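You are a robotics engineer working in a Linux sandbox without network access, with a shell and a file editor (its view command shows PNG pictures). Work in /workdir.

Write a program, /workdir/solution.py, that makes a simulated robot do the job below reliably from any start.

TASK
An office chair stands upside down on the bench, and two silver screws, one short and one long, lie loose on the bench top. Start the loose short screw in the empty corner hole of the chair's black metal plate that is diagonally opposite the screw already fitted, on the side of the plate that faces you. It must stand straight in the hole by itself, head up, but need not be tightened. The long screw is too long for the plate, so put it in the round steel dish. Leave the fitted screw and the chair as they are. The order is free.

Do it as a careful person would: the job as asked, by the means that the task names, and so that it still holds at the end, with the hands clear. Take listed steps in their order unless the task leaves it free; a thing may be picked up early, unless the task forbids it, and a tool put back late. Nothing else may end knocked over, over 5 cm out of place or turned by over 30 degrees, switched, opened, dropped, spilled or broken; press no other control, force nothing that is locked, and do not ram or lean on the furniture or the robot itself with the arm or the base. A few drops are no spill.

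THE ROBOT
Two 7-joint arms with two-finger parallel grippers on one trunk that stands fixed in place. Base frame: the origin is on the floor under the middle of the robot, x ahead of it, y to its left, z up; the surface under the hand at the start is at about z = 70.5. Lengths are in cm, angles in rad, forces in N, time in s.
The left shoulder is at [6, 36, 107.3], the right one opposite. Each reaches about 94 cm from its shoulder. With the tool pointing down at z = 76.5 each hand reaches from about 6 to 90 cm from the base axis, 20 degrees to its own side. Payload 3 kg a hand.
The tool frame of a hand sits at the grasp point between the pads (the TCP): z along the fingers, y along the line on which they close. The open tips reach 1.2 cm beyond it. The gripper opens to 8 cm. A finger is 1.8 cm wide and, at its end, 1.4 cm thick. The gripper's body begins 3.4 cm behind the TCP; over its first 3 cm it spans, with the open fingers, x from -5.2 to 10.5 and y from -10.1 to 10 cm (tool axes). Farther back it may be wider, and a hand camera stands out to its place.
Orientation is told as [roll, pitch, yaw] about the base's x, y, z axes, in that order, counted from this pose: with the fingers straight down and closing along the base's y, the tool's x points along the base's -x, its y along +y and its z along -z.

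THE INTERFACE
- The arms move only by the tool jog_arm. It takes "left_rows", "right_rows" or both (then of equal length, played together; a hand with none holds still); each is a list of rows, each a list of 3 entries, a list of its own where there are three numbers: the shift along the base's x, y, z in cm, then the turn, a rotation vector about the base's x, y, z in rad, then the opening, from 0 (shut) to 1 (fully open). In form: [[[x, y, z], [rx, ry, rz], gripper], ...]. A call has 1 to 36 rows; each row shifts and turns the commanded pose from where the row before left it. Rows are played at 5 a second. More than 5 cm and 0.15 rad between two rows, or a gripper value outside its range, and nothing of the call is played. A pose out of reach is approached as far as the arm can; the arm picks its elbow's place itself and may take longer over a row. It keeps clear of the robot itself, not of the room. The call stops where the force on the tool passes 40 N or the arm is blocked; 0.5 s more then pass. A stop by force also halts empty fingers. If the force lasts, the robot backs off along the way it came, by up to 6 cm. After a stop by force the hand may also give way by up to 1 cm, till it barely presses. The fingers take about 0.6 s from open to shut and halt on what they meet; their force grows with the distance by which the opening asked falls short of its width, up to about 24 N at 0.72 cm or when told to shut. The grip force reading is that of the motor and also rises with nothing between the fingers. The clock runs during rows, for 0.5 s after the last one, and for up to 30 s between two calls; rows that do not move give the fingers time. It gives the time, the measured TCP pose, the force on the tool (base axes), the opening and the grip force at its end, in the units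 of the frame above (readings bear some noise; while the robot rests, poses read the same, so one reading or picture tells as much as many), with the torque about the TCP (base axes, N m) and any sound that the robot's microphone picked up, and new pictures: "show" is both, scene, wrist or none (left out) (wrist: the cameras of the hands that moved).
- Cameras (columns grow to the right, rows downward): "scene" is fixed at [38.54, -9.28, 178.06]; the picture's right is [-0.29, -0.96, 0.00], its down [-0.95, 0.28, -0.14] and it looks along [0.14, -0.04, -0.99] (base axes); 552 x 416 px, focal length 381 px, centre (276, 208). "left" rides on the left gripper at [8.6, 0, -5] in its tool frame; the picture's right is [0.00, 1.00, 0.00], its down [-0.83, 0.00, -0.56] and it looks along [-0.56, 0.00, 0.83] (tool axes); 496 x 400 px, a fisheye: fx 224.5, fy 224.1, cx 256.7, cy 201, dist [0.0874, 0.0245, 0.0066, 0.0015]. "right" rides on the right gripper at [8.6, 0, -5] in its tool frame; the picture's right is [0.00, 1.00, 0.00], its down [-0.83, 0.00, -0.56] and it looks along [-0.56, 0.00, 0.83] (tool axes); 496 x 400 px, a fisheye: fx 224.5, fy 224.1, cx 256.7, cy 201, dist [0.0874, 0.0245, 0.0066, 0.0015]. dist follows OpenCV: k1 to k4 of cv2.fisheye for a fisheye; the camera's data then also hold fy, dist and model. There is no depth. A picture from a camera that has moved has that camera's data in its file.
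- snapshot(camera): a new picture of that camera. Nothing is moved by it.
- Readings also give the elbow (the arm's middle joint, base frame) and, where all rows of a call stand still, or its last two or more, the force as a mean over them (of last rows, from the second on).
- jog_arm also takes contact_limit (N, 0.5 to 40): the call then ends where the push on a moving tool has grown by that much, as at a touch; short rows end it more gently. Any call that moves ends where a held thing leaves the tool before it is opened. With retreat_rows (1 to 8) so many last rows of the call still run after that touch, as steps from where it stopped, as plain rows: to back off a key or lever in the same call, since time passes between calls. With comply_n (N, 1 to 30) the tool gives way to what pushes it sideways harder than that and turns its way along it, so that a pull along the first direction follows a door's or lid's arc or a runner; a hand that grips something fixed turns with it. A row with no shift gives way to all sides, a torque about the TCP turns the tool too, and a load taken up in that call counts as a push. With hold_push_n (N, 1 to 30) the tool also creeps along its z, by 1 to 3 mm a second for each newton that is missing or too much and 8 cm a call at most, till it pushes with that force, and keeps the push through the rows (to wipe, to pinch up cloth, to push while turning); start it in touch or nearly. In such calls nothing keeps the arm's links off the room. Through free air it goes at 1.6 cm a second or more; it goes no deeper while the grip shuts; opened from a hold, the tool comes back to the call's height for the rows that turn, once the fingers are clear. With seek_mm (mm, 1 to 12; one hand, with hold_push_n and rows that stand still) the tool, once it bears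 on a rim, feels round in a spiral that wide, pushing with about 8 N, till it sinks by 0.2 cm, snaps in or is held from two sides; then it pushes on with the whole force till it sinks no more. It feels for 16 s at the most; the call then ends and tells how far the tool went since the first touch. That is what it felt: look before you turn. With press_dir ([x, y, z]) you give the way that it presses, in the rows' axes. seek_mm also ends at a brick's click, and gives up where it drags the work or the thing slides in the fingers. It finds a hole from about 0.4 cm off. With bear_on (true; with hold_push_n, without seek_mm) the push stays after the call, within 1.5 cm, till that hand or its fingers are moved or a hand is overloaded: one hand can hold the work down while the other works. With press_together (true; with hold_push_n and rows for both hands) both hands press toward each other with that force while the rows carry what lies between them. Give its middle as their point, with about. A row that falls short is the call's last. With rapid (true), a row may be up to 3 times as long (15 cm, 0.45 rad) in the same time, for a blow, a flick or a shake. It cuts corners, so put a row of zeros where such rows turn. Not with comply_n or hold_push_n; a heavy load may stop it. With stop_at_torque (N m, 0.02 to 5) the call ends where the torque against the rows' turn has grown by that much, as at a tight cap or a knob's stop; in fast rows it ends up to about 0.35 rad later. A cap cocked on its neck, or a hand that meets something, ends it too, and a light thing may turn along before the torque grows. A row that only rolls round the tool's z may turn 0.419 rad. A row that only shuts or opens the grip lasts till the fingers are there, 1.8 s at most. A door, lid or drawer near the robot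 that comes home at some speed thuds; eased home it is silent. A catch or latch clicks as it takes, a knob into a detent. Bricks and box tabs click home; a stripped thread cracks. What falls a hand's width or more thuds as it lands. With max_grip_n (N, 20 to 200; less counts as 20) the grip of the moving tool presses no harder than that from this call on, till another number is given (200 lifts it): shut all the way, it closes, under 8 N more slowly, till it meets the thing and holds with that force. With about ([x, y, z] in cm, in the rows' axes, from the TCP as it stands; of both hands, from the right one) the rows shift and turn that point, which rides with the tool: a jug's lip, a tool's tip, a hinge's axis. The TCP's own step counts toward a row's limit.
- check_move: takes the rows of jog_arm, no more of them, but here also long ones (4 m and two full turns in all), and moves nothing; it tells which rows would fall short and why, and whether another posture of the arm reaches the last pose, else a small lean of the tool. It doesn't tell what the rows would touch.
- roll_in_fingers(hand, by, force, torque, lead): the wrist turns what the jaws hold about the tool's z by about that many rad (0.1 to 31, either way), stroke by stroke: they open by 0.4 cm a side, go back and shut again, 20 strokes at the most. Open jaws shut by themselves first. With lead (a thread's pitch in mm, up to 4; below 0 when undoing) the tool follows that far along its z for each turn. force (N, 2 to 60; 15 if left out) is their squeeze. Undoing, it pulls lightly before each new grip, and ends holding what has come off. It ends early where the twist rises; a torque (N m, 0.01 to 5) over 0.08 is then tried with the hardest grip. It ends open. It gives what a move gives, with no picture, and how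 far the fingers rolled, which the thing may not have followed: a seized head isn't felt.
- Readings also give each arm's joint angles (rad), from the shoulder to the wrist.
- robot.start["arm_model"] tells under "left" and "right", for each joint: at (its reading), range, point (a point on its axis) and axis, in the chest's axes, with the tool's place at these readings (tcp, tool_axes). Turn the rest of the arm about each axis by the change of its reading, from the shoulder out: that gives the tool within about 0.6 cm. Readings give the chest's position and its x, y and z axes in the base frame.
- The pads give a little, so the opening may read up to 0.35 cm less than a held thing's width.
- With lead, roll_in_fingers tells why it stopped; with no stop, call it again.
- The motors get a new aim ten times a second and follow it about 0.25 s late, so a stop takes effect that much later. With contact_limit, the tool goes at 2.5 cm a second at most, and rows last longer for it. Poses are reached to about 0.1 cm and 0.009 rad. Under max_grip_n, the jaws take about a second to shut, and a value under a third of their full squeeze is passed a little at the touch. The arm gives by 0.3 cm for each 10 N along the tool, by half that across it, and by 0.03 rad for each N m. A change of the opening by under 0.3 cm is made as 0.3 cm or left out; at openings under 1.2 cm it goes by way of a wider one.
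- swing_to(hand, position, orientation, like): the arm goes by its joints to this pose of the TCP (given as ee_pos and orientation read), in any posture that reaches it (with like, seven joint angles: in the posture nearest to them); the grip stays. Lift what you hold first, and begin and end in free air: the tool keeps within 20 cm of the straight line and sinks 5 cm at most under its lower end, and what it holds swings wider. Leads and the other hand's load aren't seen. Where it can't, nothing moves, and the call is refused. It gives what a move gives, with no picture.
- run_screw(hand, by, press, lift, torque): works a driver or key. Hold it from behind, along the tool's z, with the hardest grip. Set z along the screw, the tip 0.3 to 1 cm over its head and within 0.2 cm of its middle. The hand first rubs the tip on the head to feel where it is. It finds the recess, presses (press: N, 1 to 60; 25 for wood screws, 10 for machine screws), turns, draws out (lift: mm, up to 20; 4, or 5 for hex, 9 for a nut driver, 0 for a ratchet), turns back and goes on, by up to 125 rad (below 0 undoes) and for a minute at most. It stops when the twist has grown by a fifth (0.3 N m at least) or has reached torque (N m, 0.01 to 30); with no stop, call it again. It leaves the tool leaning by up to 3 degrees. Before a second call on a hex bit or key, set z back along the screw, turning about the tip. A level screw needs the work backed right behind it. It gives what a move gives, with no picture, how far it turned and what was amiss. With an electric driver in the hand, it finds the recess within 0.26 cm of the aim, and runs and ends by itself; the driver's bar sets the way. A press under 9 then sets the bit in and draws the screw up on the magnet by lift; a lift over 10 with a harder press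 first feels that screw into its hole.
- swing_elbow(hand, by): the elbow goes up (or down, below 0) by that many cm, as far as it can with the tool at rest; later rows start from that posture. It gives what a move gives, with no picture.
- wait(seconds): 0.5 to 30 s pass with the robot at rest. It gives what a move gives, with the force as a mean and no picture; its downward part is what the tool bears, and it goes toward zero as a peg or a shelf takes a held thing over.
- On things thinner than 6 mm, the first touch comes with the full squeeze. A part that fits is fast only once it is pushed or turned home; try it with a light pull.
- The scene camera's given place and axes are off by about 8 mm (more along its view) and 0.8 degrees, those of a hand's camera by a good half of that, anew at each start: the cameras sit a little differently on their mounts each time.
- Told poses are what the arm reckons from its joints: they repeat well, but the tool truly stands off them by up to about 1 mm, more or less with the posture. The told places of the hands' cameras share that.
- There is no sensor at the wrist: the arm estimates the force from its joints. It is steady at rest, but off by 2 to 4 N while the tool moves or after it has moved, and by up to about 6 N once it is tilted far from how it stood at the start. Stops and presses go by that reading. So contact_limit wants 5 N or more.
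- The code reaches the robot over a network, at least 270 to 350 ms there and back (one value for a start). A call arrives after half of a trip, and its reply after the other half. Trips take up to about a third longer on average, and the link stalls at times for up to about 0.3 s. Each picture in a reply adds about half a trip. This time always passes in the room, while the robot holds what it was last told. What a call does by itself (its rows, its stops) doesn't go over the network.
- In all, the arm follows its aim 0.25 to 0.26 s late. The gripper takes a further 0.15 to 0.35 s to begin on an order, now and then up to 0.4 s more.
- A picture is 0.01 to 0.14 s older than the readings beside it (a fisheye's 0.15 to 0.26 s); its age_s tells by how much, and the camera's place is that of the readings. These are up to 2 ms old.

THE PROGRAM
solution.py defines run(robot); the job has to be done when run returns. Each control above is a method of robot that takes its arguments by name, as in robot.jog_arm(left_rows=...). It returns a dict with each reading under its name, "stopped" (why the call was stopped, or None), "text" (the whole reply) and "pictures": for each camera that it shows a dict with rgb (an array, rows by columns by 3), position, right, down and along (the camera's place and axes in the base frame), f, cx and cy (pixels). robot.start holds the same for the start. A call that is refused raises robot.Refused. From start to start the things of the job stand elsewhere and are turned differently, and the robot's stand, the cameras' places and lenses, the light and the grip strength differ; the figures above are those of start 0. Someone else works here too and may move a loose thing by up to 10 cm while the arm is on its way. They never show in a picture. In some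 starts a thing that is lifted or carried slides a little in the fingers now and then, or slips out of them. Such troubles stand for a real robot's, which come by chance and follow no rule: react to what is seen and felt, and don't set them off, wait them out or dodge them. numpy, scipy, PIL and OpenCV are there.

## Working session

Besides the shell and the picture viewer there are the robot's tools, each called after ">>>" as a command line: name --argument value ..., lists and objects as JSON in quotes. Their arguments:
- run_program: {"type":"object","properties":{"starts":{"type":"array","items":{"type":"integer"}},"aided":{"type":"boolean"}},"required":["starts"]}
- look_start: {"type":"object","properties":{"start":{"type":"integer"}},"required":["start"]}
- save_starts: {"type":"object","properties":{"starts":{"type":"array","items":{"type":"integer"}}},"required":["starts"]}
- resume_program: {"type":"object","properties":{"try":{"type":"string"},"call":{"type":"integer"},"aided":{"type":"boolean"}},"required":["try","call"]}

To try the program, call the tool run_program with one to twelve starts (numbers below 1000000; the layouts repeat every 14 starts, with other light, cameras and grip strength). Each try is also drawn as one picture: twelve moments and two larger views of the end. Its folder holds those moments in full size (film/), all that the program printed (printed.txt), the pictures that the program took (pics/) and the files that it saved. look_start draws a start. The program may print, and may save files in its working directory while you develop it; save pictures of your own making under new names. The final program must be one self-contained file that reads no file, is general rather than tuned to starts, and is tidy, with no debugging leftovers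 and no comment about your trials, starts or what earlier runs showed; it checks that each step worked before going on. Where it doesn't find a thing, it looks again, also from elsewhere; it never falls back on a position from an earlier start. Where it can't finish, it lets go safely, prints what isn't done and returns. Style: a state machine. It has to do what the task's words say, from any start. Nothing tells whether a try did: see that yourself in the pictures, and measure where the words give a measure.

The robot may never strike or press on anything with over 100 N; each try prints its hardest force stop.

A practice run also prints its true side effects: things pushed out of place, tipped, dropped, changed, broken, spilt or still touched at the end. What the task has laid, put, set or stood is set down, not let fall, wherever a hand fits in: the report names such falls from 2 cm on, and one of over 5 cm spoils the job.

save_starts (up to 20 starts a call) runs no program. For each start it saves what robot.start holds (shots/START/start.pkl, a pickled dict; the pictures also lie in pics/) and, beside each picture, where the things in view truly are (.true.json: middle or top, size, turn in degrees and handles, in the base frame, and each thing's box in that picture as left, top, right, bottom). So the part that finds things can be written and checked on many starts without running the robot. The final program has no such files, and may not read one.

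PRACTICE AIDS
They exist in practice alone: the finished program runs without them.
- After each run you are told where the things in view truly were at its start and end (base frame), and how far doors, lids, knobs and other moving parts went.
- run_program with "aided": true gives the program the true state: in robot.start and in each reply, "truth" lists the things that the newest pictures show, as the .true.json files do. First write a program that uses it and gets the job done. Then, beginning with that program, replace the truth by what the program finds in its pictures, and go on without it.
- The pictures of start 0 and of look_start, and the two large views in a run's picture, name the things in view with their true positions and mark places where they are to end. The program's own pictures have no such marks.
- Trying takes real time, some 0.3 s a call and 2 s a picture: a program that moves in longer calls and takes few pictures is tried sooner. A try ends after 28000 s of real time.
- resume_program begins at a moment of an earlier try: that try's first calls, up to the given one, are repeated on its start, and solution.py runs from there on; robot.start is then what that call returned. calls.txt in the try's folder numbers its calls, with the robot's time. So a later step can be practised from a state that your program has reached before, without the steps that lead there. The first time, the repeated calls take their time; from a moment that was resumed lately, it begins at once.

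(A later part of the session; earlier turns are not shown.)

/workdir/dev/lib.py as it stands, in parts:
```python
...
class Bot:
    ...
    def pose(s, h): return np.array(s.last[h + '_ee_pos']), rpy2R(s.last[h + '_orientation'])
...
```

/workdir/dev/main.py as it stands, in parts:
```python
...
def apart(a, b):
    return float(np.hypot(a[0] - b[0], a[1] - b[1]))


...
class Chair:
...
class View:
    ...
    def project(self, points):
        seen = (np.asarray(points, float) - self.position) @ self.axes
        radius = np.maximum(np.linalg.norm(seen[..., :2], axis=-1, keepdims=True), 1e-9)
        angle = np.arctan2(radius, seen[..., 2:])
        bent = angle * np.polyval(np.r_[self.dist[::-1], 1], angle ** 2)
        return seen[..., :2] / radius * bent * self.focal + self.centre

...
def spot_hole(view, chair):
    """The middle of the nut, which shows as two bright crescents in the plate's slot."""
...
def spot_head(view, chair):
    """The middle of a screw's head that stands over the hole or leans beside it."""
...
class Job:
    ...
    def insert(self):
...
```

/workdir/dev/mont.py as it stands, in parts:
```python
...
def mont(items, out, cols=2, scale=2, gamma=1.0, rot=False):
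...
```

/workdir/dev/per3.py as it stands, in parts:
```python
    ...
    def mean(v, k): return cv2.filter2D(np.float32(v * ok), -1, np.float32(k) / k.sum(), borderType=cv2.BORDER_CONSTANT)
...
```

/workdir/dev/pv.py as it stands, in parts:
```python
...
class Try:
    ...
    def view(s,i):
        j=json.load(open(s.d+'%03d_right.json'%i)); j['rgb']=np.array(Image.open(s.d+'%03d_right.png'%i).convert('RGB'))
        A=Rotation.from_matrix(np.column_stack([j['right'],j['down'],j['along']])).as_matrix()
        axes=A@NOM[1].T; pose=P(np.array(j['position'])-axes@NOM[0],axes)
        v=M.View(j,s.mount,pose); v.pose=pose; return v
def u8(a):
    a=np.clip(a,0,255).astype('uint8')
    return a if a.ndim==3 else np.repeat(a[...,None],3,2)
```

>>> run_program --starts '[420001,420002,420003,420004,420005,420006,420007,420008,420009,420010,420011,420012]' --aided false

```text
start 420001: the program ran to its end; ended at 526 s after 308 calls; force stops 0; side effects: none; picture: runs/052_start420001/film.png
truly, at the start (base frame, cm): short screw middle [48.9, 3.6, 71.0], turned -90.0 degrees; near right plate hole top [80.5, 1.1, 78.0], turned -90.0 degrees; long screw middle [48.5, 17.6, 71.0], turned -90.0 degrees; screw dish middle [33.6, -27.8, 71.8], turned -72.0 degrees; castor socket middle [80.7, -16.7, 113.5], turned to 0.0 degrees (shut 0.0, open 360.0); castor middle [58.0, 8.6, 116.7], turned -90.0 degrees; castor middle [76.7, 38.5, 116.7], turned -90.0 degrees; gas lift middle [87.9, 12.5, 106.1], slid to -0.0 (shut -10.0, open 0.0); stubby screwdriver middle [52.7, -35.9, 72.1], turned 87.0 degrees; five-star base middle [87.9, 12.5, 112.1], turned to -0.0 degrees (shut 0.0, open 360.0); red screwdriver middle [83.8, 29.0, 80.0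], turned -175.0 degrees; tilt housing middle [88.1, 11.8, 84.0], turned to -0.0 degrees (shut 0.0, open 12.0); tilt mechanism middle [87.8, 13.1, 80.3], turned -78.0 degrees; chair seat middle [89.4, 14.2, 74.5], turned -90.0 degrees; tension knob middle [89.5, 5.2, 85.2], turned to 360.0 degrees (shut 0.0, open 1440.0)
truly, at the end (base frame, cm): short screw middle [80.5, 1.1, 79.2], turned 100.0 degrees; near right plate hole top [80.5, 1.1, 78.0], turned -90.0 degrees; long screw middle [33.8, -27.8, 71.4], turned -116.0 degrees; screw dish middle [33.6, -27.8, 71.8], turned -72.0 degrees; stubby screwdriver middle [52.7, -35.9, 72.1], turned 87.0 degrees; castor middle [58.0, 8.6, 116.6], turned -90.0 degrees
truly, parts that move: castor socket turns from 0 (shut) to 360 (open) degrees: 0 at the start, 0 to 0 on the way, -0 at the end; gas lift slides from -100 (shut) to 0 (open) mm: -0 at the start, -0.5 to -0 on the way, -0.5 at the end; five-star base turns from 0 (shut) to 360 (open) degrees: -0 at the start, -0 to -0 on the way, -0 at the end; tilt housing turns from 0 (shut) to 12 (open) degrees: -0 at the start, -0 to -0 on the way, -0 at the end; tension knob turns from 0 (shut) to 1440 (open) degrees: 360 at the start, 360 to 360 on the way, 360 at the end; height lever turns from 0 (shut) to 12 (open) degrees: -0 at the start, -0 to -0 on the way, -0 at the end

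start 420002: the program ran to its end; ended at 547 s after 328 calls; force stops 0; side effects: none; picture: runs/052_start420002/film.png
truly, at the start (base frame, cm): short screw middle [48.9, -6.4, 71.0], turned -90.0 degrees; near right plate hole top [80.5, -8.9, 78.0], turned -90.0 degrees; long screw middle [48.5, 7.6, 71.0], turned -90.0 degrees; screw dish middle [35.4, -20.5, 71.8], turned 140.0 degrees; castor middle [58.0, -1.4, 116.7], turned -90.0 degrees; gas lift middle [87.9, 2.5, 106.1], slid to -0.0 (shut -10.0, open 0.0); five-star base middle [87.9, 2.5, 112.1], turned to -0.0 degrees (shut 0.0, open 360.0); tilt housing middle [88.1, 1.8, 84.0], turned to -0.0 degrees (shut 0.0, open 12.0); red screwdriver middle [83.8, 19.0, 80.0], turned -175.0 degrees; tilt mechanism middle [87.8, 3.1, 80.3], turned -78.0 degrees; tension knob middle [89.5, -4.8, 85.2], turned to 360.0 degrees (shut 0.0, open 1440.0); chair seat middle [89.4, 4.2, 74.5], turned -90.0 degrees; height lever middle [96.9, 7.0, 84.5], turned to -0.0 degrees (shut 0.0, open 12.0); stubby screwdriver middle [52.8, -45.9, 72.1], turned 87.0 degrees
truly, at the end (base frame, cm): short screw middle [80.4, -8.9, 79.2], turned 128.0 degrees; near right plate hole top [80.4, -8.9, 78.0], turned -90.0 degrees; long screw middle [35.6, -20.6, 71.4], turned -105.0 degrees; screw dish middle [35.4, -20.5, 71.8], turned 140.0 degrees; stubby screwdriver middle [52.8, -45.9, 72.1], turned 87.0 degrees; castor middle [58.0, -1.4, 116.6], turned -90.0 degrees
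truly, parts that move: gas lift slides from -100 (shut) to 0 (open) mm: -0 at the start, -0.5 to -0 on the way, -0.5 at the end; five-star base turns from 0 (shut) to 360 (open) degrees: -0 at the start, -0 to -0 on the way, -0 at the end; tilt housing turns from 0 (shut) to 12 (open) degrees: -0 at the start, -0 to -0 on the way, -0 at the end; tension knob turns from 0 (shut) to 1440 (open) degrees: 360 at the start, 360 to 360 on the way, 360 at the end; height lever turns from 0 (shut) to 12 (open) degrees: -0 at the start, -0 to -0 on the way, -0 at the end
put_long: something is in the way of laying the screw down

start 420003: the program ran to its end; ended at 525 s after 309 calls; force stops 0; side effects: none; picture: runs/052_start420003/film.png
truly, at the start (base frame, cm): short screw middle [53.9, 3.6, 71.0], turned -90.0 degrees; near right plate hole top [85.5, 1.1, 78.0], turned -90.0 degrees; long screw middle [53.5, 17.6, 71.0], turned -90.0 degrees; screw dish middle [42.0, -29.6, 71.8], turned -150.0 degrees; castor middle [63.0, 8.6, 116.7], turned -90.0 degrees; castor socket middle [85.7, -16.6, 113.5], turned to 0.0 degrees (shut 0.0, open 360.0); stubby screwdriver middle [57.8, -35.9, 72.1], turned 87.0 degrees; gas lift middle [92.9, 12.5, 106.1], slid to -0.0 (shut -10.0, open 0.0); five-star base middle [92.9, 12.5, 112.1], turned to -0.0 degrees (shut 0.0, open 360.0); tilt housing middle [93.1, 11.8, 84.0], turned to -0.0 degrees (shut 0.0, open 12.0); tension knob middle [94.5, 5.2, 85.2], turned to 360.0 degrees (shut 0.0, open 1440.0); tilt mechanism middle [92.8, 13.1, 80.3], turned -78.0 degrees
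truly, at the end (base frame, cm): short screw middle [85.5, 1.1, 79.1], turned 72.0 degrees; near right plate hole top [85.5, 1.1, 78.0], turned -90.0 degrees; long screw middle [41.8, -29.4, 71.4], turned 14.0 degrees; screw dish middle [42.0, -29.6, 71.8], turned -150.0 degrees; stubby screwdriver middle [57.8, -35.9, 72.1], turned 87.0 degrees
truly, parts that move: castor socket turns from 0 (shut) to 360 (open) degrees: 0 at the start, 0 to 0 on the way, -0 at the end; gas lift slides from -100 (shut) to 0 (open) mm: -0 at the start, -0.5 to -0 on the way, -0.5 at the end; five-star base turns from 0 (shut) to 360 (open) degrees: -0 at the start, -0 to -0 on the way, -0 at the end; tilt housing turns from 0 (shut) to 12 (open) degrees: -0 at the start, -0 to -0 on the way, -0 at the end; tension knob turns from 0 (shut) to 1440 (open) degrees: 360 at the start, 360 to 360 on the way, 360 at the end; height lever turns from 0 (shut) to 12 (open) degrees: -0 at the start, -0 to -0 on the way, -0 at the end

start 420004: the program ran to its end; ended at 573 s after 334 calls; force stops 0; side effects: none; picture: runs/052_start420004/film.png
truly, at the start (base frame, cm): short screw middle [53.9, -6.4, 71.0], turned -90.0 degrees; near right plate hole top [85.5, -8.9, 78.0], turned -90.0 degrees; long screw middle [53.5, 7.6, 71.0], turned -90.0 degrees; screw dish middle [38.8, -27.3, 71.8], turned 58.0 degrees; castor middle [63.0, -1.4, 116.7], turned -90.0 degrees; castor socket middle [85.7, -26.6, 113.5], turned to 0.0 degrees (shut 0.0, open 360.0); stubby screwdriver middle [57.8, -45.9, 72.1], turned 87.0 degrees; gas lift middle [92.9, 2.5, 106.1], slid to -0.0 (shut -10.0, open 0.0); five-star base middle [92.9, 2.5, 112.1], turned to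 -0.0 degrees (shut 0.0, open 360.0)
truly, at the end (base frame, cm): short screw middle [85.5, -8.9, 79.2], turned 109.0 degrees; near right plate hole top [85.5, -8.9, 78.0], turned -90.0 degrees; long screw middle [39.0, -27.2, 71.4], turned -117.0 degrees; screw dish middle [38.8, -27.3, 71.8], turned 58.0 degrees; stubby screwdriver middle [57.8, -45.9, 72.1], turned 87.0 degrees; castor middle [63.0, -1.4, 116.6], turned -90.0 degrees
truly, parts that move: castor socket turns from 0 (shut) to 360 (open) degrees: 0 at the start, 0 to 0 on the way, -0 at the end; gas lift slides from -100 (shut) to 0 (open) mm: -0 at the start, -0.6 to -0 on the way, -0.6 at the end; five-star base turns from 0 (shut) to 360 (open) degrees: -0 at the start, -0 to -0 on the way, -0 at the end; tension knob turns from 0 (shut) to 1440 (open) degrees: 360 at the start, 360 to 360 on the way, 360 at the end; tilt housing turns from 0 (shut) to 12 (open) degrees: -0 at the start, -0 to -0 on the way, -0 at the end; height lever turns from 0 (shut) to 12 (open) degrees: -0 at the start, -0 to -0 on the way, -0 at the end

start 420005: the program ran to its end; ended at 513 s after 296 calls; force stops 0; side effects: none; picture: runs/052_start420005/film.png
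truly, at the start (base frame, cm): short screw middle [48.9, 8.6, 71.0], turned -90.0 degrees; near right plate hole top [80.5, 6.1, 78.0], turned -90.0 degrees; long screw middle [48.5, 22.6, 71.0], turned -90.0 degrees; screw dish middle [38.8, -26.8, 71.8], turned 44.0 degrees; castor socket middle [80.7, -11.7, 113.5], turned to 0.0 degrees (shut 0.0, open 360.0); castor middle [58.0, 13.6, 116.7], turned -90.0 degrees; stubby screwdriver middle [52.7, -30.9, 72.1], turned 87.0 degrees; gas lift middle [87.9, 17.5, 106.1], slid to -0.0 (shut -10.0, open 0.0); five-star base middle [87.9, 17.5, 112.1], turned to -0.0 degrees (shut 0.0, open 360.0); lint roller middle [63.5, -57.1, 73.1], turned -86.0 degrees; tilt housing middle [88.1, 16.8, 84.0], turned to -0.0 degrees (shut 0.0, open 12.0); red screwdriver middle [83.8, 34.0, 80.0], turned -175.0 degrees; tension knob middle [89.5, 10.2, 85.2], turned to 360.0 degrees (shut 0.0, open 1440.0); sponge middle [72.5, -54.0, 72.1]
truly, at the end (base frame, cm): short screw middle [80.5, 6.1, 79.2], turned 107.0 degrees; near right plate hole top [80.5, 6.1, 78.0], turned -90.0 degrees; long screw middle [38.8, -26.7, 71.4], turned -117.0 degrees; screw dish middle [38.8, -26.8, 71.8], turned 44.0 degrees; stubby screwdriver middle [52.7, -30.9, 72.1], turned 87.0 degrees
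truly, parts that move: castor socket turns from 0 (shut) to 360 (open) degrees: 0 at the start, 0 to 0 on the way, -0 at the end; gas lift slides from -100 (shut) to 0 (open) mm: -0 at the start, -0.5 to -0 on the way, -0.5 at the end; five-star base turns from 0 (shut) to 360 (open) degrees: -0 at the start, -0 to -0 on the way, -0 at the end; tilt housing turns from 0 (shut) to 12 (open) degrees: -0 at the start, -0 to -0 on the way, -0 at the end; tension knob turns from 0 (shut) to 1440 (open) degrees: 360 at the start, 360 to 360 on the way, 360 at the end; height lever turns from 0 (shut) to 12 (open) degrees: -0 at the start, -0 to -0 on the way, -0 at the end; sticky roll turns from 0 (shut) to 360 (open) degrees: 0 at the start, 0 to 0 on the way, 0 at the end

start 420006: the program ran to its end; ended at 747 s after 443 calls; force stops 0; side effects: none; picture: runs/052_start420006/film.png
truly, at the start (base frame, cm): short screw middle [48.9, -1.4, 71.0], turned -90.0 degrees; near right plate hole top [80.4, -3.9, 78.0], turned -90.0 degrees; long screw middle [48.5, 12.6, 71.0], turned -90.0 degrees; screw dish middle [30.0, -10.2, 71.8], turned 164.0 degrees; castor middle [58.0, 3.6, 116.7], turned -90.0 degrees; five-star base middle [87.9, 7.5, 112.1], turned to -0.0 degrees (shut 0.0, open 360.0); gas lift middle [87.9, 7.5, 106.1], slid to -0.0 (shut -10.0, open 0.0); stubby screwdriver middle [52.7, -40.9, 72.1], turned 87.0 degrees; tilt housing middle [88.1, 6.8, 84.0], turned to -0.0 degrees (shut 0.0, open 12.0); red screwdriver middle [83.8, 24.0, 80.0], turned -175.0 degrees
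truly, at the end (base frame, cm): short screw middle [80.4, -3.9, 79.1], turned 43.0 degrees; near right plate hole top [80.4, -3.9, 78.0], turned -90.0 degrees; long screw middle [30.3, -10.1, 71.4], turned -85.0 degrees; screw dish middle [30.0, -10.2, 71.8], turned 164.0 degrees; stubby screwdriver middle [52.7, -40.9, 72.1], turned 87.0 degrees; castor middle [58.0, 3.6, 116.6], turned -90.0 degrees
truly, parts that move: five-star base turns from 0 (shut) to 360 (open) degrees: -0 at the start, -0 to -0 on the way, -0 at the end; gas lift slides from -100 (shut) to 0 (open) mm: -0 at the start, -0.8 to -0 on the way, -0.8 at the end; tilt housing turns from 0 (shut) to 12 (open) degrees: -0 at the start, -0 to -0 on the way, -0 at the end; tension knob turns from 0 (shut) to 1440 (open) degrees: 360 at the start, 360 to 360 on the way, 360 at the end; height lever turns from 0 (shut) to 12 (open) degrees: -0 at the start, -0 to -0 on the way, -0 at the end

start 420007: the program ran to its end; ended at 896 s after 521 calls; force stops 0; side effects: none; picture: runs/052_start420007/film.png
truly, at the start (base frame, cm): short screw middle [53.9, -6.4, 71.0], turned -90.0 degrees; near right plate hole top [85.4, -8.9, 78.0], turned -90.0 degrees; long screw middle [53.5, 7.6, 71.0], turned -90.0 degrees; screw dish middle [54.1, -21.7, 71.8], turned -105.0 degrees; castor middle [63.0, -1.4, 116.7], turned -90.0 degrees; castor middle [81.7, 28.5, 116.7], turned -90.0 degrees; castor socket middle [85.7, -26.7, 113.5], turned to 0.0 degrees (shut 0.0, open 360.0); gas lift middle [92.9, 2.5, 106.1], slid to -0.0 (shut -10.0, open 0.0); five-star base middle [92.9, 2.5, 112.1], turned to -0.0 degrees (shut 0.0, open 360.0); red screwdriver middle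 [88.8, 19.0, 80.0], turned -175.0 degrees; stubby screwdriver middle [57.7, -45.9, 72.1], turned 87.0 degrees; tilt housing middle [93.1, 1.8, 84.0], turned to -0.0 degrees (shut 0.0, open 12.0); tilt mechanism middle [92.8, 3.1, 80.3], turned -78.0 degrees; tension knob middle [94.5, -4.8, 85.2], turned to 360.0 degrees (shut 0.0, open 1440.0); chair seat middle [94.4, 4.2, 74.5], turned -90.0 degrees
truly, at the end (base frame, cm): short screw middle [85.5, -8.9, 79.2], turned 104.0 degrees; near right plate hole top [85.5, -8.9, 78.0], turned -90.0 degrees; long screw middle [54.0, -21.8, 71.4], turned -115.0 degrees; screw dish middle [54.1, -21.7, 71.8], turned -105.0 degrees; stubby screwdriver middle [57.7, -45.9, 72.1], turned 87.0 degrees; castor middle [63.0, -1.4, 116.6], turned -90.0 degrees
truly, parts that move: castor socket turns from 0 (shut) to 360 (open) degrees: 0 at the start, 0 to 0 on the way, -0 at the end; gas lift slides from -100 (shut) to 0 (open) mm: -0 at the start, -1.1 to -0 on the way, -1.1 at the end; five-star base turns from 0 (shut) to 360 (open) degrees: -0 at the start, -0 to -0 on the way, -0 at the end; tilt housing turns from 0 (shut) to 12 (open) degrees: -0 at the start, -0 to -0 on the way, -0 at the end; tension knob turns from 0 (shut) to 1440 (open) degrees: 360 at the start, 360 to 360 on the way, 360 at the end; height lever turns from 0 (shut) to 12 (open) degrees: -0 at the start, -0 to -0 on the way, -0 at the end
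start_thread: the thread did not catch

start 420008: the program ran to its end; ended at 640 s after 381 calls; force stops 0; side effects: none; picture: runs/052_start420008/film.png
truly, at the start (base frame, cm): short screw middle [48.9, -1.4, 71.0], turned -90.0 degrees; near right plate hole top [80.5, -3.9, 78.0], turned -90.0 degrees; long screw middle [48.5, 12.6, 71.0], turned -90.0 degrees; screw dish middle [32.0, -16.5, 71.8], turned -153.0 degrees; castor middle [76.7, 33.5, 116.7], turned -90.0 degrees; castor middle [58.0, 3.6, 116.7], turned -90.0 degrees; castor socket middle [80.7, -21.6, 113.5], turned to 0.0 degrees (shut 0.0, open 360.0); gas lift middle [87.9, 7.5, 106.1], slid to -0.0 (shut -10.0, open 0.0); five-star base middle [87.9, 7.5, 112.1], turned to -0.0 degrees (shut 0.0, open 360.0); stubby screwdriver middle [52.8, -40.9, 72.1], turned 87.0 degrees; red screwdriver middle [83.8, 24.0, 80.0], turned -175.0 degrees; tilt housing middle [88.1, 6.8, 84.0], turned to -0.0 degrees (shut 0.0, open 12.0); tilt mechanism middle [87.8, 8.1, 80.3], turned -78.0 degrees; tension knob middle [89.5, 0.2, 85.2], turned to 360.0 degrees (shut 0.0, open 1440.0); height lever middle [96.9, 12.0, 84.5], turned to -0.0 degrees (shut 0.0, open 12.0)
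truly, at the end (base frame, cm): short screw middle [80.5, -3.9, 79.2], turned 131.0 degrees; near right plate hole top [80.5, -3.9, 78.0], turned -90.0 degrees; long screw middle [32.2, -16.4, 71.4], turned -95.0 degrees; screw dish middle [32.0, -16.4, 71.8], turned -153.0 degrees; stubby screwdriver middle [52.8, -40.9, 72.1], turned 87.0 degrees; castor middle [58.0, 3.6, 116.6], turned -90.0 degrees
truly, parts that move: castor socket turns from 0 (shut) to 360 (open) degrees: 0 at the start, 0 to 0 on the way, -0 at the end; gas lift slides from -100 (shut) to 0 (open) mm: -0 at the start, -0.6 to -0 on the way, -0.6 at the end; five-star base turns from 0 (shut) to 360 (open) degrees: -0 at the start, -0 to -0 on the way, 0 at the end; tilt housing turns from 0 (shut) to 12 (open) degrees: -0 at the start, -0 to -0 on the way, -0 at the end; tension knob turns from 0 (shut) to 1440 (open) degrees: 360 at the start, 360 to 360 on the way, 360 at the end; height lever turns from 0 (shut) to 12 (open) degrees: -0 at the start, -0 to -0 on the way, -0 at the end

start 420009: the program ran to its end; ended at 599 s after 359 calls; force stops 0; side effects: none; picture: runs/052_start420009/film.png
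truly, at the start (base frame, cm): short screw middle [48.9, 3.6, 71.0], turned -90.0 degrees; near right plate hole top [80.5, 1.1, 78.0], turned -90.0 degrees; long screw middle [48.5, 17.6, 71.0], turned -90.0 degrees; screw dish middle [38.9, -6.7, 71.8], turned -89.0 degrees; castor socket middle [80.7, -16.6, 113.5], turned to 0.0 degrees (shut 0.0, open 360.0); castor middle [58.0, 8.6, 116.7], turned -90.0 degrees; gas lift middle [87.9, 12.5, 106.1], slid to -0.0 (shut -10.0, open 0.0); five-star base middle [87.9, 12.5, 112.1], turned to -0.0 degrees (shut 0.0, open 360.0); tension knob middle [89.5, 5.2, 85.2], turned to 360.0 degrees (shut 0.0, open 1440.0); stubby screwdriver middle [52.8, -35.9, 72.1], turned 87.0 degrees; tilt housing middle [88.1, 11.8, 84.0], turned to -0.0 degrees (shut 0.0, open 12.0); red screwdriver middle [83.8, 29.0, 80.0], turned -175.0 degrees; tilt mechanism middle [87.8, 13.1, 80.3], turned -78.0 degrees
truly, at the end (base frame, cm): short screw middle [80.5, 1.1, 79.2], turned 106.0 degrees; near right plate hole top [80.5, 1.1, 78.0], turned -90.0 degrees; long screw middle [39.1, -6.5, 71.4], turned -90.0 degrees; screw dish middle [38.9, -6.7, 71.8], turned -89.0 degrees; stubby screwdriver middle [52.8, -35.9, 72.1], turned 87.0 degrees; castor middle [58.0, 8.6, 116.6], turned -90.0 degrees
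truly, parts that move: castor socket turns from 0 (shut) to 360 (open) degrees: 0 at the start, 0 to 0 on the way, -0 at the end; gas lift slides from -100 (shut) to 0 (open) mm: -0 at the start, -0.5 to -0 on the way, -0.5 at the end; five-star base turns from 0 (shut) to 360 (open) degrees: -0 at the start, -0 to -0 on the way, 0 at the end; tension knob turns from 0 (shut) to 1440 (open) degrees: 360 at the start, 360 to 360 on the way, 360 at the end; tilt housing turns from 0 (shut) to 12 (open) degrees: -0 at the start, -0 to -0 on the way, -0 at the end; height lever turns from 0 (shut) to 12 (open) degrees: -0 at the start, -0 to -0 on the way, -0 at the end

start 420010: the program ran to its end; ended at 523 s after 311 calls; force stops 0; side effects: none; picture: runs/052_start420010/film.png
truly, at the start (base frame, cm): short screw middle [48.9, -1.4, 71.0], turned -90.0 degrees; near right plate hole top [80.4, -3.9, 78.0], turned -90.0 degrees; long screw middle [48.5, 12.6, 71.0], turned -90.0 degrees; screw dish middle [33.0, -24.8, 71.8], turned -29.0 degrees; castor middle [58.0, 3.6, 116.7], turned -90.0 degrees; castor socket middle [80.7, -21.7, 113.5], turned to 0.0 degrees (shut 0.0, open 360.0); gas lift middle [87.9, 7.5, 106.1], slid to -0.0 (shut -10.0, open 0.0); five-star base middle [87.9, 7.5, 112.1], turned to -0.0 degrees (shut 0.0, open 360.0); red screwdriver middle [83.8, 24.0, 80.0], turned -175.0 degrees; tilt housing middle [88.1, 6.8, 84.0], turned to -0.0 degrees (shut 0.0, open 12.0); stubby screwdriver middle [52.7, -40.9, 72.1], turned 87.0 degrees; tilt mechanism middle [87.8, 8.1, 80.3], turned -78.0 degrees; tension knob middle [89.5, 0.2, 85.2], turned to 360.0 degrees (shut 0.0, open 1440.0); height lever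 middle [96.9, 11.9, 84.5], turned to -0.0 degrees (shut 0.0, open 12.0); chair seat middle [89.4, 9.2, 74.5], turned -90.0 degrees
truly, at the end (base frame, cm): short screw middle [80.4, -3.9, 79.2], turned 130.0 degrees; near right plate hole top [80.4, -3.9, 78.0], turned -90.0 degrees; long screw middle [33.0, -24.9, 71.4], turned -109.0 degrees; screw dish middle [33.0, -24.8, 71.8], turned -29.0 degrees; stubby screwdriver middle [52.7, -40.9, 72.1], turned 87.0 degrees; castor middle [58.0, 3.6, 116.6], turned -90.0 degrees
truly, parts that move: castor socket turns from 0 (shut) to 360 (open) degrees: 0 at the start, 0 to 0 on the way, -0 at the end; gas lift slides from -100 (shut) to 0 (open) mm: -0 at the start, -0.5 to -0 on the way, -0.5 at the end; five-star base turns from 0 (shut) to 360 (open) degrees: -0 at the start, -0 to -0 on the way, -0 at the end; tilt housing turns from 0 (shut) to 12 (open) degrees: -0 at the start, -0 to -0 on the way, -0 at the end; tension knob turns from 0 (shut) to 1440 (open) degrees: 360 at the start, 360 to 360 on the way, 360 at the end; height lever turns from 0 (shut) to 12 (open) degrees: -0 at the start, -0 to -0 on the way, -0 at the end

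start 420011: the program ran to its end; ended at 532 s after 329 calls; force stops 0; side effects: none; picture: runs/052_start420011/film.png
truly, at the start (base frame, cm): short screw middle [53.9, 3.6, 71.0], turned -90.0 degrees; near right plate hole top [85.5, 1.1, 78.0], turned -90.0 degrees; long screw middle [53.5, 17.6, 71.0], turned -90.0 degrees; screw dish middle [69.8, -21.9, 71.8], turned 83.0 degrees; castor middle [63.0, 8.6, 116.7], turned -90.0 degrees; stubby screwdriver middle [57.7, -35.9, 72.1], turned 87.0 degrees; castor socket middle [85.7, -16.7, 113.5], turned to 0.0 degrees (shut 0.0, open 360.0)
truly, at the end (base frame, cm): short screw middle [85.5, 1.1, 79.2], turned 126.0 degrees; near right plate hole top [85.5, 1.1, 78.0], turned -90.0 degrees; long screw middle [69.5, -21.9, 71.4], turned -119.0 degrees; screw dish middle [69.8, -21.9, 71.8], turned 83.0 degrees; stubby screwdriver middle [57.7, -35.9, 72.1], turned 87.0 degrees
truly, parts that move: castor socket turns from 0 (shut) to 360 (open) degrees: 0 at the start, 0 to 0 on the way, -0 at the end; tension knob turns from 0 (shut) to 1440 (open) degrees: 360 at the start, 360 to 360 on the way, 360 at the end; tilt housing turns from 0 (shut) to 12 (open) degrees: -0 at the start, -0 to -0 on the way, -0 at the end; gas lift slides from -100 (shut) to 0 (open) mm: -0 at the start, -0.5 to -0 on the way, -0.5 at the end; height lever turns from 0 (shut) to 12 (open) degrees: -0 at the start, -0 to -0 on the way, -0 at the end; five-star base turns from 0 (shut) to 360 (open) degrees: -0 at the start, -0 to -0 on the way, 0 at the end

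start 420012: the program ran to its end; ended at 543 s after 312 calls; force stops 0; side effects: none; picture: runs/052_start420012/film.png
truly, at the start (base frame, cm): short screw middle [48.9, -1.4, 71.0], turned -90.0 degrees; near right plate hole top [80.4, -3.9, 78.0], turned -90.0 degrees; long screw middle [48.5, 12.6, 71.0], turned -90.0 degrees; screw dish middle [50.0, -16.9, 71.8], turned -91.0 degrees; castor middle [58.0, 3.6, 116.7], turned -90.0 degrees; stubby screwdriver middle [52.7, -40.9, 72.1], turned 87.0 degrees; gas lift middle [87.9, 7.5, 106.1], slid to -0.0 (shut -10.0, open 0.0); red screwdriver middle [83.8, 24.0, 80.0], turned -175.0 degrees; five-star base middle [87.9, 7.5, 112.1], turned to -0.0 degrees (shut 0.0, open 360.0); tilt housing middle [88.1, 6.8, 84.0], turned to -0.0 degrees (shut 0.0, open 12.0); tilt mechanism middle [87.8, 8.1, 80.3], turned -78.0 degrees; chair seat middle [89.4, 9.2, 74.5], turned -90.0 degrees; tension knob middle [89.5, 0.2, 85.2], turned to 360.0 degrees (shut 0.0, open 1440.0); height lever middle [96.9, 11.9, 84.5], turned to -0.0 degrees (shut 0.0, open 12.0)
truly, at the end (base frame, cm): short screw middle [80.4, -3.9, 79.2], turned 114.0 degrees; near right plate hole top [80.4, -3.9, 78.0], turned -90.0 degrees; long screw middle [49.8, -16.9, 71.4], turned -109.0 degrees; screw dish middle [50.0, -16.9, 71.8], turned -91.0 degrees; stubby screwdriver middle [52.7, -40.9, 72.1], turned 87.0 degrees; castor middle [58.0, 3.6, 116.6], turned -90.0 degrees
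truly, parts that move: gas lift slides from -100 (shut) to 0 (open) mm: -0 at the start, -0.5 to -0 on the way, -0.5 at the end; five-star base turns from 0 (shut) to 360 (open) degrees: -0 at the start, -0 to -0 on the way, -0 at the end; tilt housing turns from 0 (shut) to 12 (open) degrees: -0 at the start, -0 to -0 on the way, -0 at the end; tension knob turns from 0 (shut) to 1440 (open) degrees: 360 at the start, 360 to 360 on the way, 360 at the end; height lever turns from 0 (shut) to 12 (open) degrees: -0 at the start, -0 to -0 on the way, -0 at the end
```

View /workdir/runs/052_start420007/film.png

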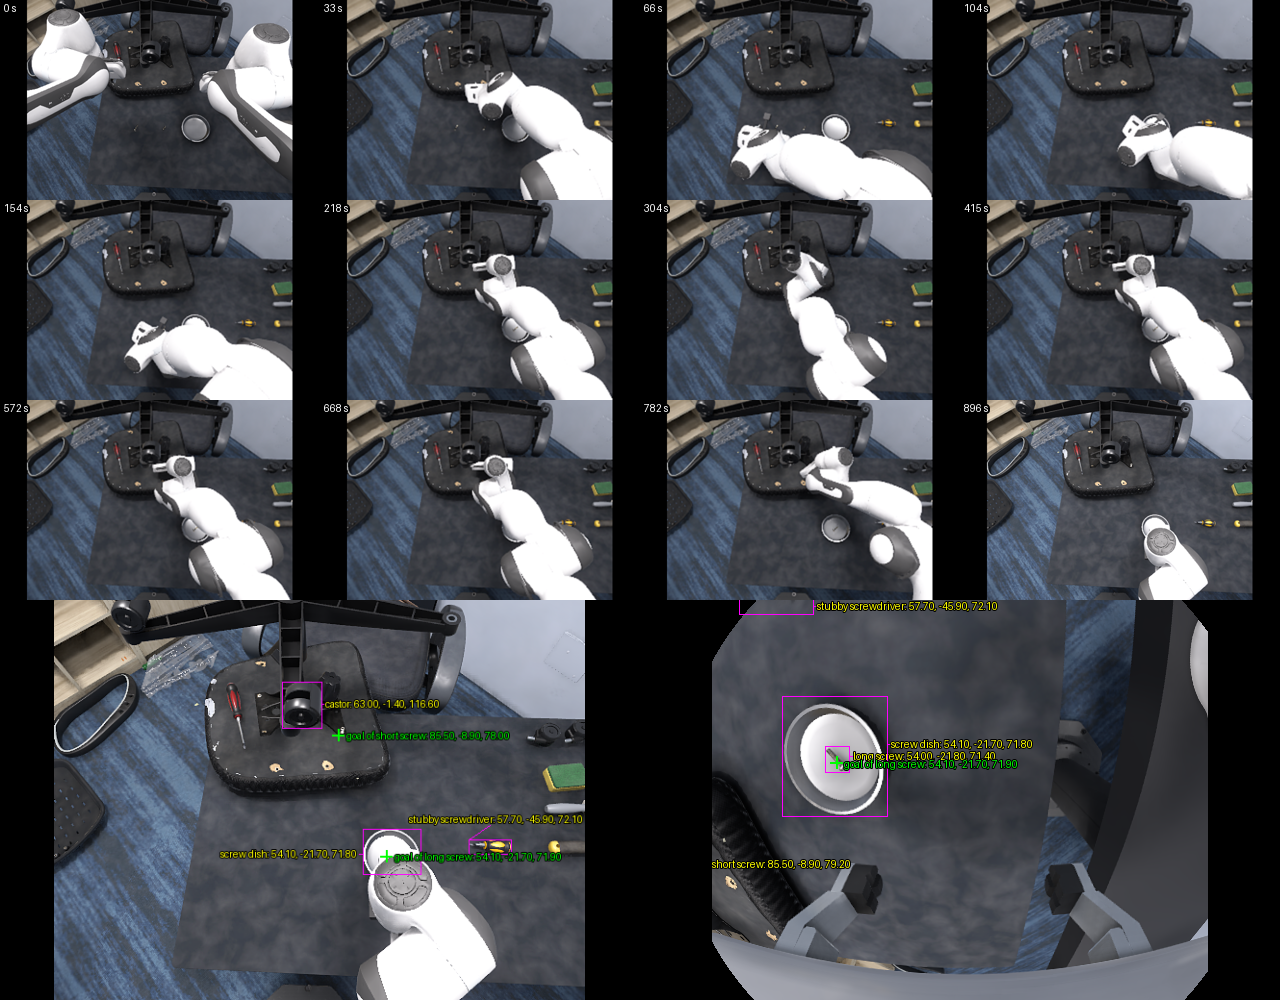

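View /workdir/runs/052_start420002/film.png

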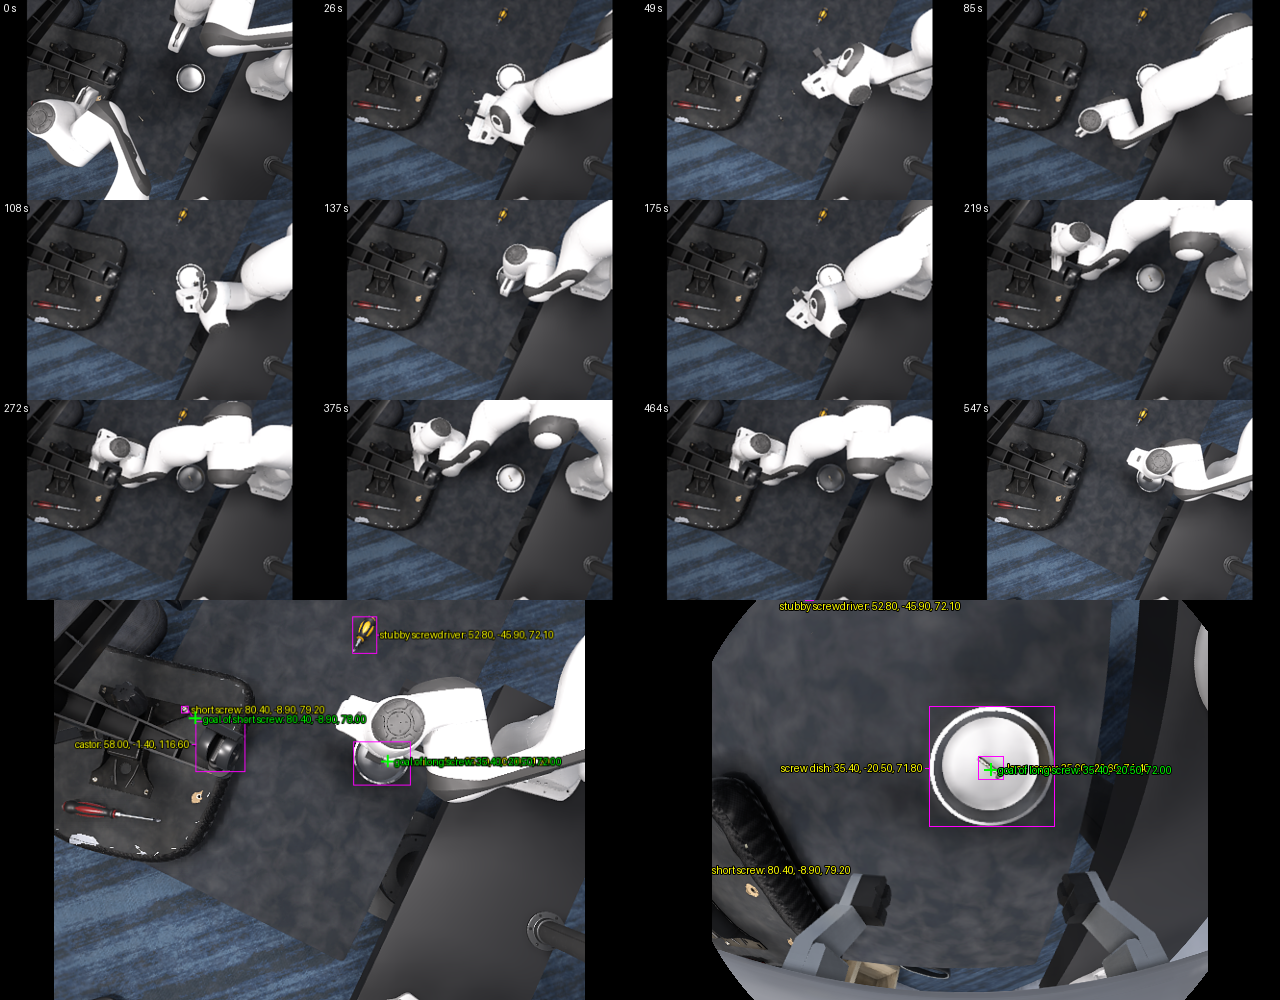

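```bash
cd /workdir; for d in runs/052_*; do echo "== $d: $(cat $d/printed.txt | tr '\n' '|') pics: $(ls $d/pics | grep -c png)"; done; ls runs/052_start420002 runs/052_start420002/pics runs/052_start420002/film; head -5 runs/052_start420002/calls.txt | cut -c1-300; cat dev/mont.py; cat dev/pv.py
```

```text
== runs/052_start420001:  pics: 23
== runs/052_start420002: put_long: something is in the way of laying the screw down| pics: 25
== runs/052_start420003:  pics: 23
== runs/052_start420004:  pics: 23
== runs/052_start420005:  pics: 23
== runs/052_start420006:  pics: 26
== runs/052_start420007: start_thread: the thread did not catch| pics: 23
== runs/052_start420008:  pics: 24
== runs/052_start420009:  pics: 29
== runs/052_start420010:  pics: 24
== runs/052_start420011:  pics: 22
== runs/052_start420012:  pics: 22
runs/052_start420002:
calls.txt
film
film.png
pics
printed.txt
solution.py

runs/052_start420002/film:
00_0s.png
01_26s.png
02_49s.png
03_85s.png
04_108s.png
05_137s.png
06_175s.png
07_219s.png
08_272s.png
09_375s.png
10_464s.png
11_547s.png

runs/052_start420002/pics:
000_left.json
000_left.png
000_right.json
000_right.png
000_scene.json
000_scene.png
006_right.json
006_right.png
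009_right.json
009_right.png
011_right.json
011_right.png
016_right.json
016_right.png
020_right.json
020_right.png
023_right.json
023_right.png
025_right.json
025_right.png
033_right.json
033_right.png
036_right.json
036_right.png
041_right.json
041_right.png
045_right.json
045_right.png
049_right.json
049_right.png
054_right.json
054_right.png
075_right.json
075_right.png
090_right.json
090_right.png
106_right.json
106_right.png
110_right.json
110_right.png
114_right.json
114_right.png
118_right.json
118_right.png
120_right.json
120_right.png
130_right.json
130_right.png
370_right.json
370_right.png
1 2.6 s jog_arm
2 4.2 s jog_arm
3 8.0 s jog_arm
4 10.2 s jog_arm
5 11.4 s jog_arm
import sys, numpy as np, cv2
from PIL import Image
def mont(items, out, cols=2, scale=2, gamma=1.0, rot=False):
    ims=[]
    for it in items:
        f,box=(it,None) if not isinstance(it,tuple) else it
        a=np.array(Image.open(f).convert('RGB')) if isinstance(f,str) else f
        if box: 
            a=np.array(Image.fromarray(a).crop(tuple(int(v) for v in box)))
        a=cv2.resize(a,None,fx=scale,fy=scale,interpolation=cv2.INTER_CUBIC)
        if rot: a=a[::-1,::-1]
        ims.append(((a/255.)**gamma*255).astype('uint8'))
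    H=max(a.shape[0] for a in ims);W=max(a.shape[1] for a in ims)
    rows=(len(ims)+cols-1)//cols
    M=np.zeros((rows*H,cols*W,3),'uint8')
    for i,a in enumerate(ims): M[i//cols*H:i//cols*H+a.shape[0],i%cols*W:i%cols*W+a.shape[1]]=a
    Image.fromarray(M).save(out)
"""Views rebuilt from a try's pics folder."""
import sys,json,glob,os; sys.path.insert(0,'/workdir/dev')
import main as M, numpy as np, cv2
from PIL import Image
from mont import mont
from scipy.spatial.transform import Rotation
np.set_printoptions(linewidth=200,precision=2,suppress=True)
class P:
    def __init__(s,tcp,axes): s.tcp,s.axes=tcp,axes
    def place(s,p): return s.tcp+np.asarray(p,float)@s.axes.T
NOM=(np.array([8.6,0,-5.0]),Rotation.from_matrix(np.column_stack([[0,1,0],[-0.829,0,-0.559],[-0.559,0,0.829]])).as_matrix())
class Try:
    def __init__(s,name):
        s.d=glob.glob('/workdir/runs/%s*'%name)[0]+'/pics/'
        s.ids=sorted(int(os.path.basename(f)[:-10]) for f in glob.glob(s.d+'*_right.png'))
        s.mount=NOM
        m=M.fit_mount([(s.view(i),o) for i,o in zip(s.ids[1:4],(1.6,4.8,8.0))])
        s.ok=m is not None
        if m: s.mount=m
    def view(s,i):
        j=json.load(open(s.d+'%03d_right.json'%i)); j['rgb']=np.array(Image.open(s.d+'%03d_right.png'%i).convert('RGB'))
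        A=Rotation.from_matrix(np.column_stack([j['right'],j['down'],j['along']])).as_matrix()
        axes=A@NOM[1].T; pose=P(np.array(j['position'])-axes@NOM[0],axes)
        v=M.View(j,s.mount,pose); v.pose=pose; return v
def u8(a):
    a=np.clip(a,0,255).astype('uint8')
    return a if a.ndim==3 else np.repeat(a[...,None],3,2)
```

```bash
cd /workdir && cmp solution.py dev/main.py && cmp solution.py runs/052_start420012/solution.py && echo same && cat > /tmp/fin.py <<'E'
import sys; sys.path.insert(0,'/workdir/dev')
from pv import *
holes={1:(80.5,1.1),2:(80.4,-8.9),3:(85.5,1.1),4:(85.5,-8.9),5:(80.5,6.1),6:(80.4,-3.9),7:(85.5,-8.9),8:(80.5,-3.9),9:(80.5,1.1),10:(80.4,-3.9),11:(85.5,1.1),12:(80.4,-3.9)}
ims=[]
for k,h in holes.items():
    t=Try('052_start4200%02d'%k)
    v=t.view(t.ids[-1])
    ch=M.Chair(np.array([*h,0]),12.0)
    # the hole as seen in the same try before the screw went in
    seen=[M.spot_hole(t.view(i),ch) for i in t.ids[4:9] if M.apart(t.view(i).pose.tcp,h)<4.5]
    seen=[s for s in seen if s is not None]
    head=M.spot_head(v,ch)
    print(k,t.ids,'\n    head',head,'off true hole %.2f'%M.apart(head,h),'off seen hole %.2f'%M.apart(head,np.mean(seen,axis=0)))
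    u,w=v.project(np.array([*h,79.2]))
    a=u8(v.rgb[int(w)-50:int(w)+50,int(u)-50:int(u)+50])
    ims.append(np.ascontiguousarray(a))
mont(ims,'/tmp/final_heads.png',cols=4,scale=3,gamma=0.75)
E
python /tmp/fin.py; rm -rf __pycache__; sed -n 50,80p runs/052_start420002/calls.txt | cut -c1-160
```

```text
same
1 [0, 6, 9, 11, 16, 20, 23, 25, 33, 36, 40, 44, 49, 68, 85, 89, 91, 95, 97, 107, 350] 
    head [80.42  1.07 80.25] off true hole 0.09 off seen hole 0.06
2 [0, 6, 9, 11, 16, 20, 23, 25, 33, 36, 41, 45, 49, 54, 75, 90, 106, 110, 114, 118, 120, 130, 370] 
    head [80.27 -9.03 80.25] off true hole 0.19 off seen hole 0.17
3 [0, 6, 9, 11, 16, 20, 23, 25, 33, 36, 40, 44, 49, 67, 84, 88, 92, 96, 98, 107, 351] 
    head [85.37  1.04 80.25] off true hole 0.15 off seen hole 0.04
4 [0, 6, 9, 11, 16, 20, 23, 25, 33, 36, 40, 44, 49, 70, 87, 91, 96, 99, 102, 109, 376] 
    head [85.46 -9.05 80.25] off true hole 0.16 off seen hole 0.05
5 [0, 6, 9, 11, 16, 20, 23, 26, 33, 36, 40, 44, 49, 70, 87, 91, 96, 100, 103, 112, 337] 
    head [80.39  6.11 80.25] off true hole 0.11 off seen hole 0.07
6 [0, 7, 9, 12, 17, 21, 23, 26, 34, 36, 41, 46, 50, 55, 73, 89, 92, 97, 122, 124, 128, 130, 139, 493] 
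    head [80.25 -4.02 80.25] off true hole 0.19 off seen hole 0.09
7 [0, 7, 9, 12, 17, 21, 24, 27, 35, 39, 43, 48, 69, 86, 90, 95, 98, 101, 110, 325, 574] 
    head [85.37 -8.9  80.25] off true hole 0.13 off seen hole 0.06
8 [0, 6, 9, 11, 16, 20, 23, 25, 33, 36, 41, 45, 49, 54, 75, 92, 95, 100, 104, 106, 113, 427] 
    head [80.42 -3.91 80.25] off true hole 0.08 off seen hole 0.07
50 90.8 s jog_arm
51 92.0 s jog_arm
52 94.5 s jog_arm
53 96.3 s jog_arm
54 97.7 s jog_arm
55 102.1 s jog_arm
56 103.9 s jog_arm
57 105.0 s jog_arm
58 106.3 s jog_arm
59 107.8 s jog_arm
60 112.2 s jog_arm
61 114.2 s jog_arm
62 116.0 s jog_arm
63 118.8 s jog_arm
64 120.9 s jog_arm
65 122.1 s jog_arm
66 126.5 s jog_arm
67 128.5 s jog_arm
68 129.7 s jog_arm
69 131.0 s jog_arm
70 132.5 s jog_arm
71 136.9 s jog_arm
72 138.9 s jog_arm
73 140.8 s jog_arm
74 144.2 s jog_arm
75 146.1 s jog_arm
76 148.1 s jog_arm
77 150.3 s jog_arm
78 151.7 s jog_arm
79 156.1 s jog_arm
80 158.2 s jog_arm
numpy/_core/fromnumeric.py:3860: RuntimeWarning: Mean of empty slice.
  return _methods._mean(a, axis=axis, dtype=dtype,
numpy/_core/_methods.py:144: RuntimeWarning: invalid value encountered in scalar divide
  ret = ret.dtype.type(ret / rcount)
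Traceback (most recent call last):
  File "/tmp/fin.py", line 13, in <module>
    print(k,t.ids,'\n    head',head,'off true hole %.2f'%M.apart(head,h),'off seen hole %.2f'%M.apart(head,np.mean(seen,axis=0)))
                                                                                              ~~~~~~~^^^^^^^^^^^^^^^^^^^^^^^^^^^
  File "/workdir/dev/main.py", line 75, in apart
    return float(np.hypot(a[0] - b[0], a[1] - b[1]))
                                 ~^^^
IndexError: invalid index to scalar variable.
```

```bash
cd /workdir && sed -i 's/t.ids\[4:9\]/t.ids[4:15]/' /tmp/fin.py && python /tmp/fin.py; rm -rf __pycache__
```

```text
1 [0, 6, 9, 11, 16, 20, 23, 25, 33, 36, 40, 44, 49, 68, 85, 89, 91, 95, 97, 107, 350] 
    head [80.42  1.07 80.25] off true hole 0.09 off seen hole 0.06
2 [0, 6, 9, 11, 16, 20, 23, 25, 33, 36, 41, 45, 49, 54, 75, 90, 106, 110, 114, 118, 120, 130, 370] 
    head [80.27 -9.03 80.25] off true hole 0.19 off seen hole 0.17
3 [0, 6, 9, 11, 16, 20, 23, 25, 33, 36, 40, 44, 49, 67, 84, 88, 92, 96, 98, 107, 351] 
    head [85.37  1.04 80.25] off true hole 0.15 off seen hole 0.04
4 [0, 6, 9, 11, 16, 20, 23, 25, 33, 36, 40, 44, 49, 70, 87, 91, 96, 99, 102, 109, 376] 
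    head [85.46 -9.05 80.25] off true hole 0.16 off seen hole 0.05
5 [0, 6, 9, 11, 16, 20, 23, 26, 33, 36, 40, 44, 49, 70, 87, 91, 96, 100, 103, 112, 337] 
    head [80.39  6.11 80.25] off true hole 0.11 off seen hole 0.07
6 [0, 7, 9, 12, 17, 21, 23, 26, 34, 36, 41, 46, 50, 55, 73, 89, 92, 97, 122, 124, 128, 130, 139, 493] 
    head [80.25 -4.02 80.25] off true hole 0.19 off seen hole 0.09
7 [0, 7, 9, 12, 17, 21, 24, 27, 35, 39, 43, 48, 69, 86, 90, 95, 98, 101, 110, 325, 574] 
    head [85.37 -8.9  80.25] off true hole 0.13 off seen hole 0.06
8 [0, 6, 9, 11, 16, 20, 23, 25, 33, 36, 41, 45, 49, 54, 75, 92, 95, 100, 104, 106, 113, 427] 
    head [80.42 -3.91 80.25] off true hole 0.08 off seen hole 0.07
9 [0, 6, 9, 11, 15, 18, 20, 25, 29, 32, 34, 42, 45, 50, 54, 58, 63, 86, 103, 106, 109, 135, 140, 143, 145, 154, 404] 
    head [80.41  0.95 80.25] off true hole 0.18 off seen hole 0.07
10 [0, 6, 9, 11, 16, 20, 23, 25, 33, 36, 41, 45, 50, 55, 76, 93, 96, 101, 105, 107, 116, 353] 
    head [80.44 -3.96 80.25] off true hole 0.07 off seen hole 0.08
11 [0, 7, 9, 12, 17, 21, 23, 26, 33, 37, 41, 46, 67, 84, 88, 93, 96, 99, 108, 371] 
    head [85.34  1.05 80.25] off true hole 0.17 off seen hole 0.12
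12 [0, 6, 9, 11, 16, 20, 23, 26, 34, 38, 42, 47, 67, 85, 88, 93, 97, 99, 109, 354] 
    head [80.35 -4.01 80.25] off true hole 0.12 off seen hole 0.04
```

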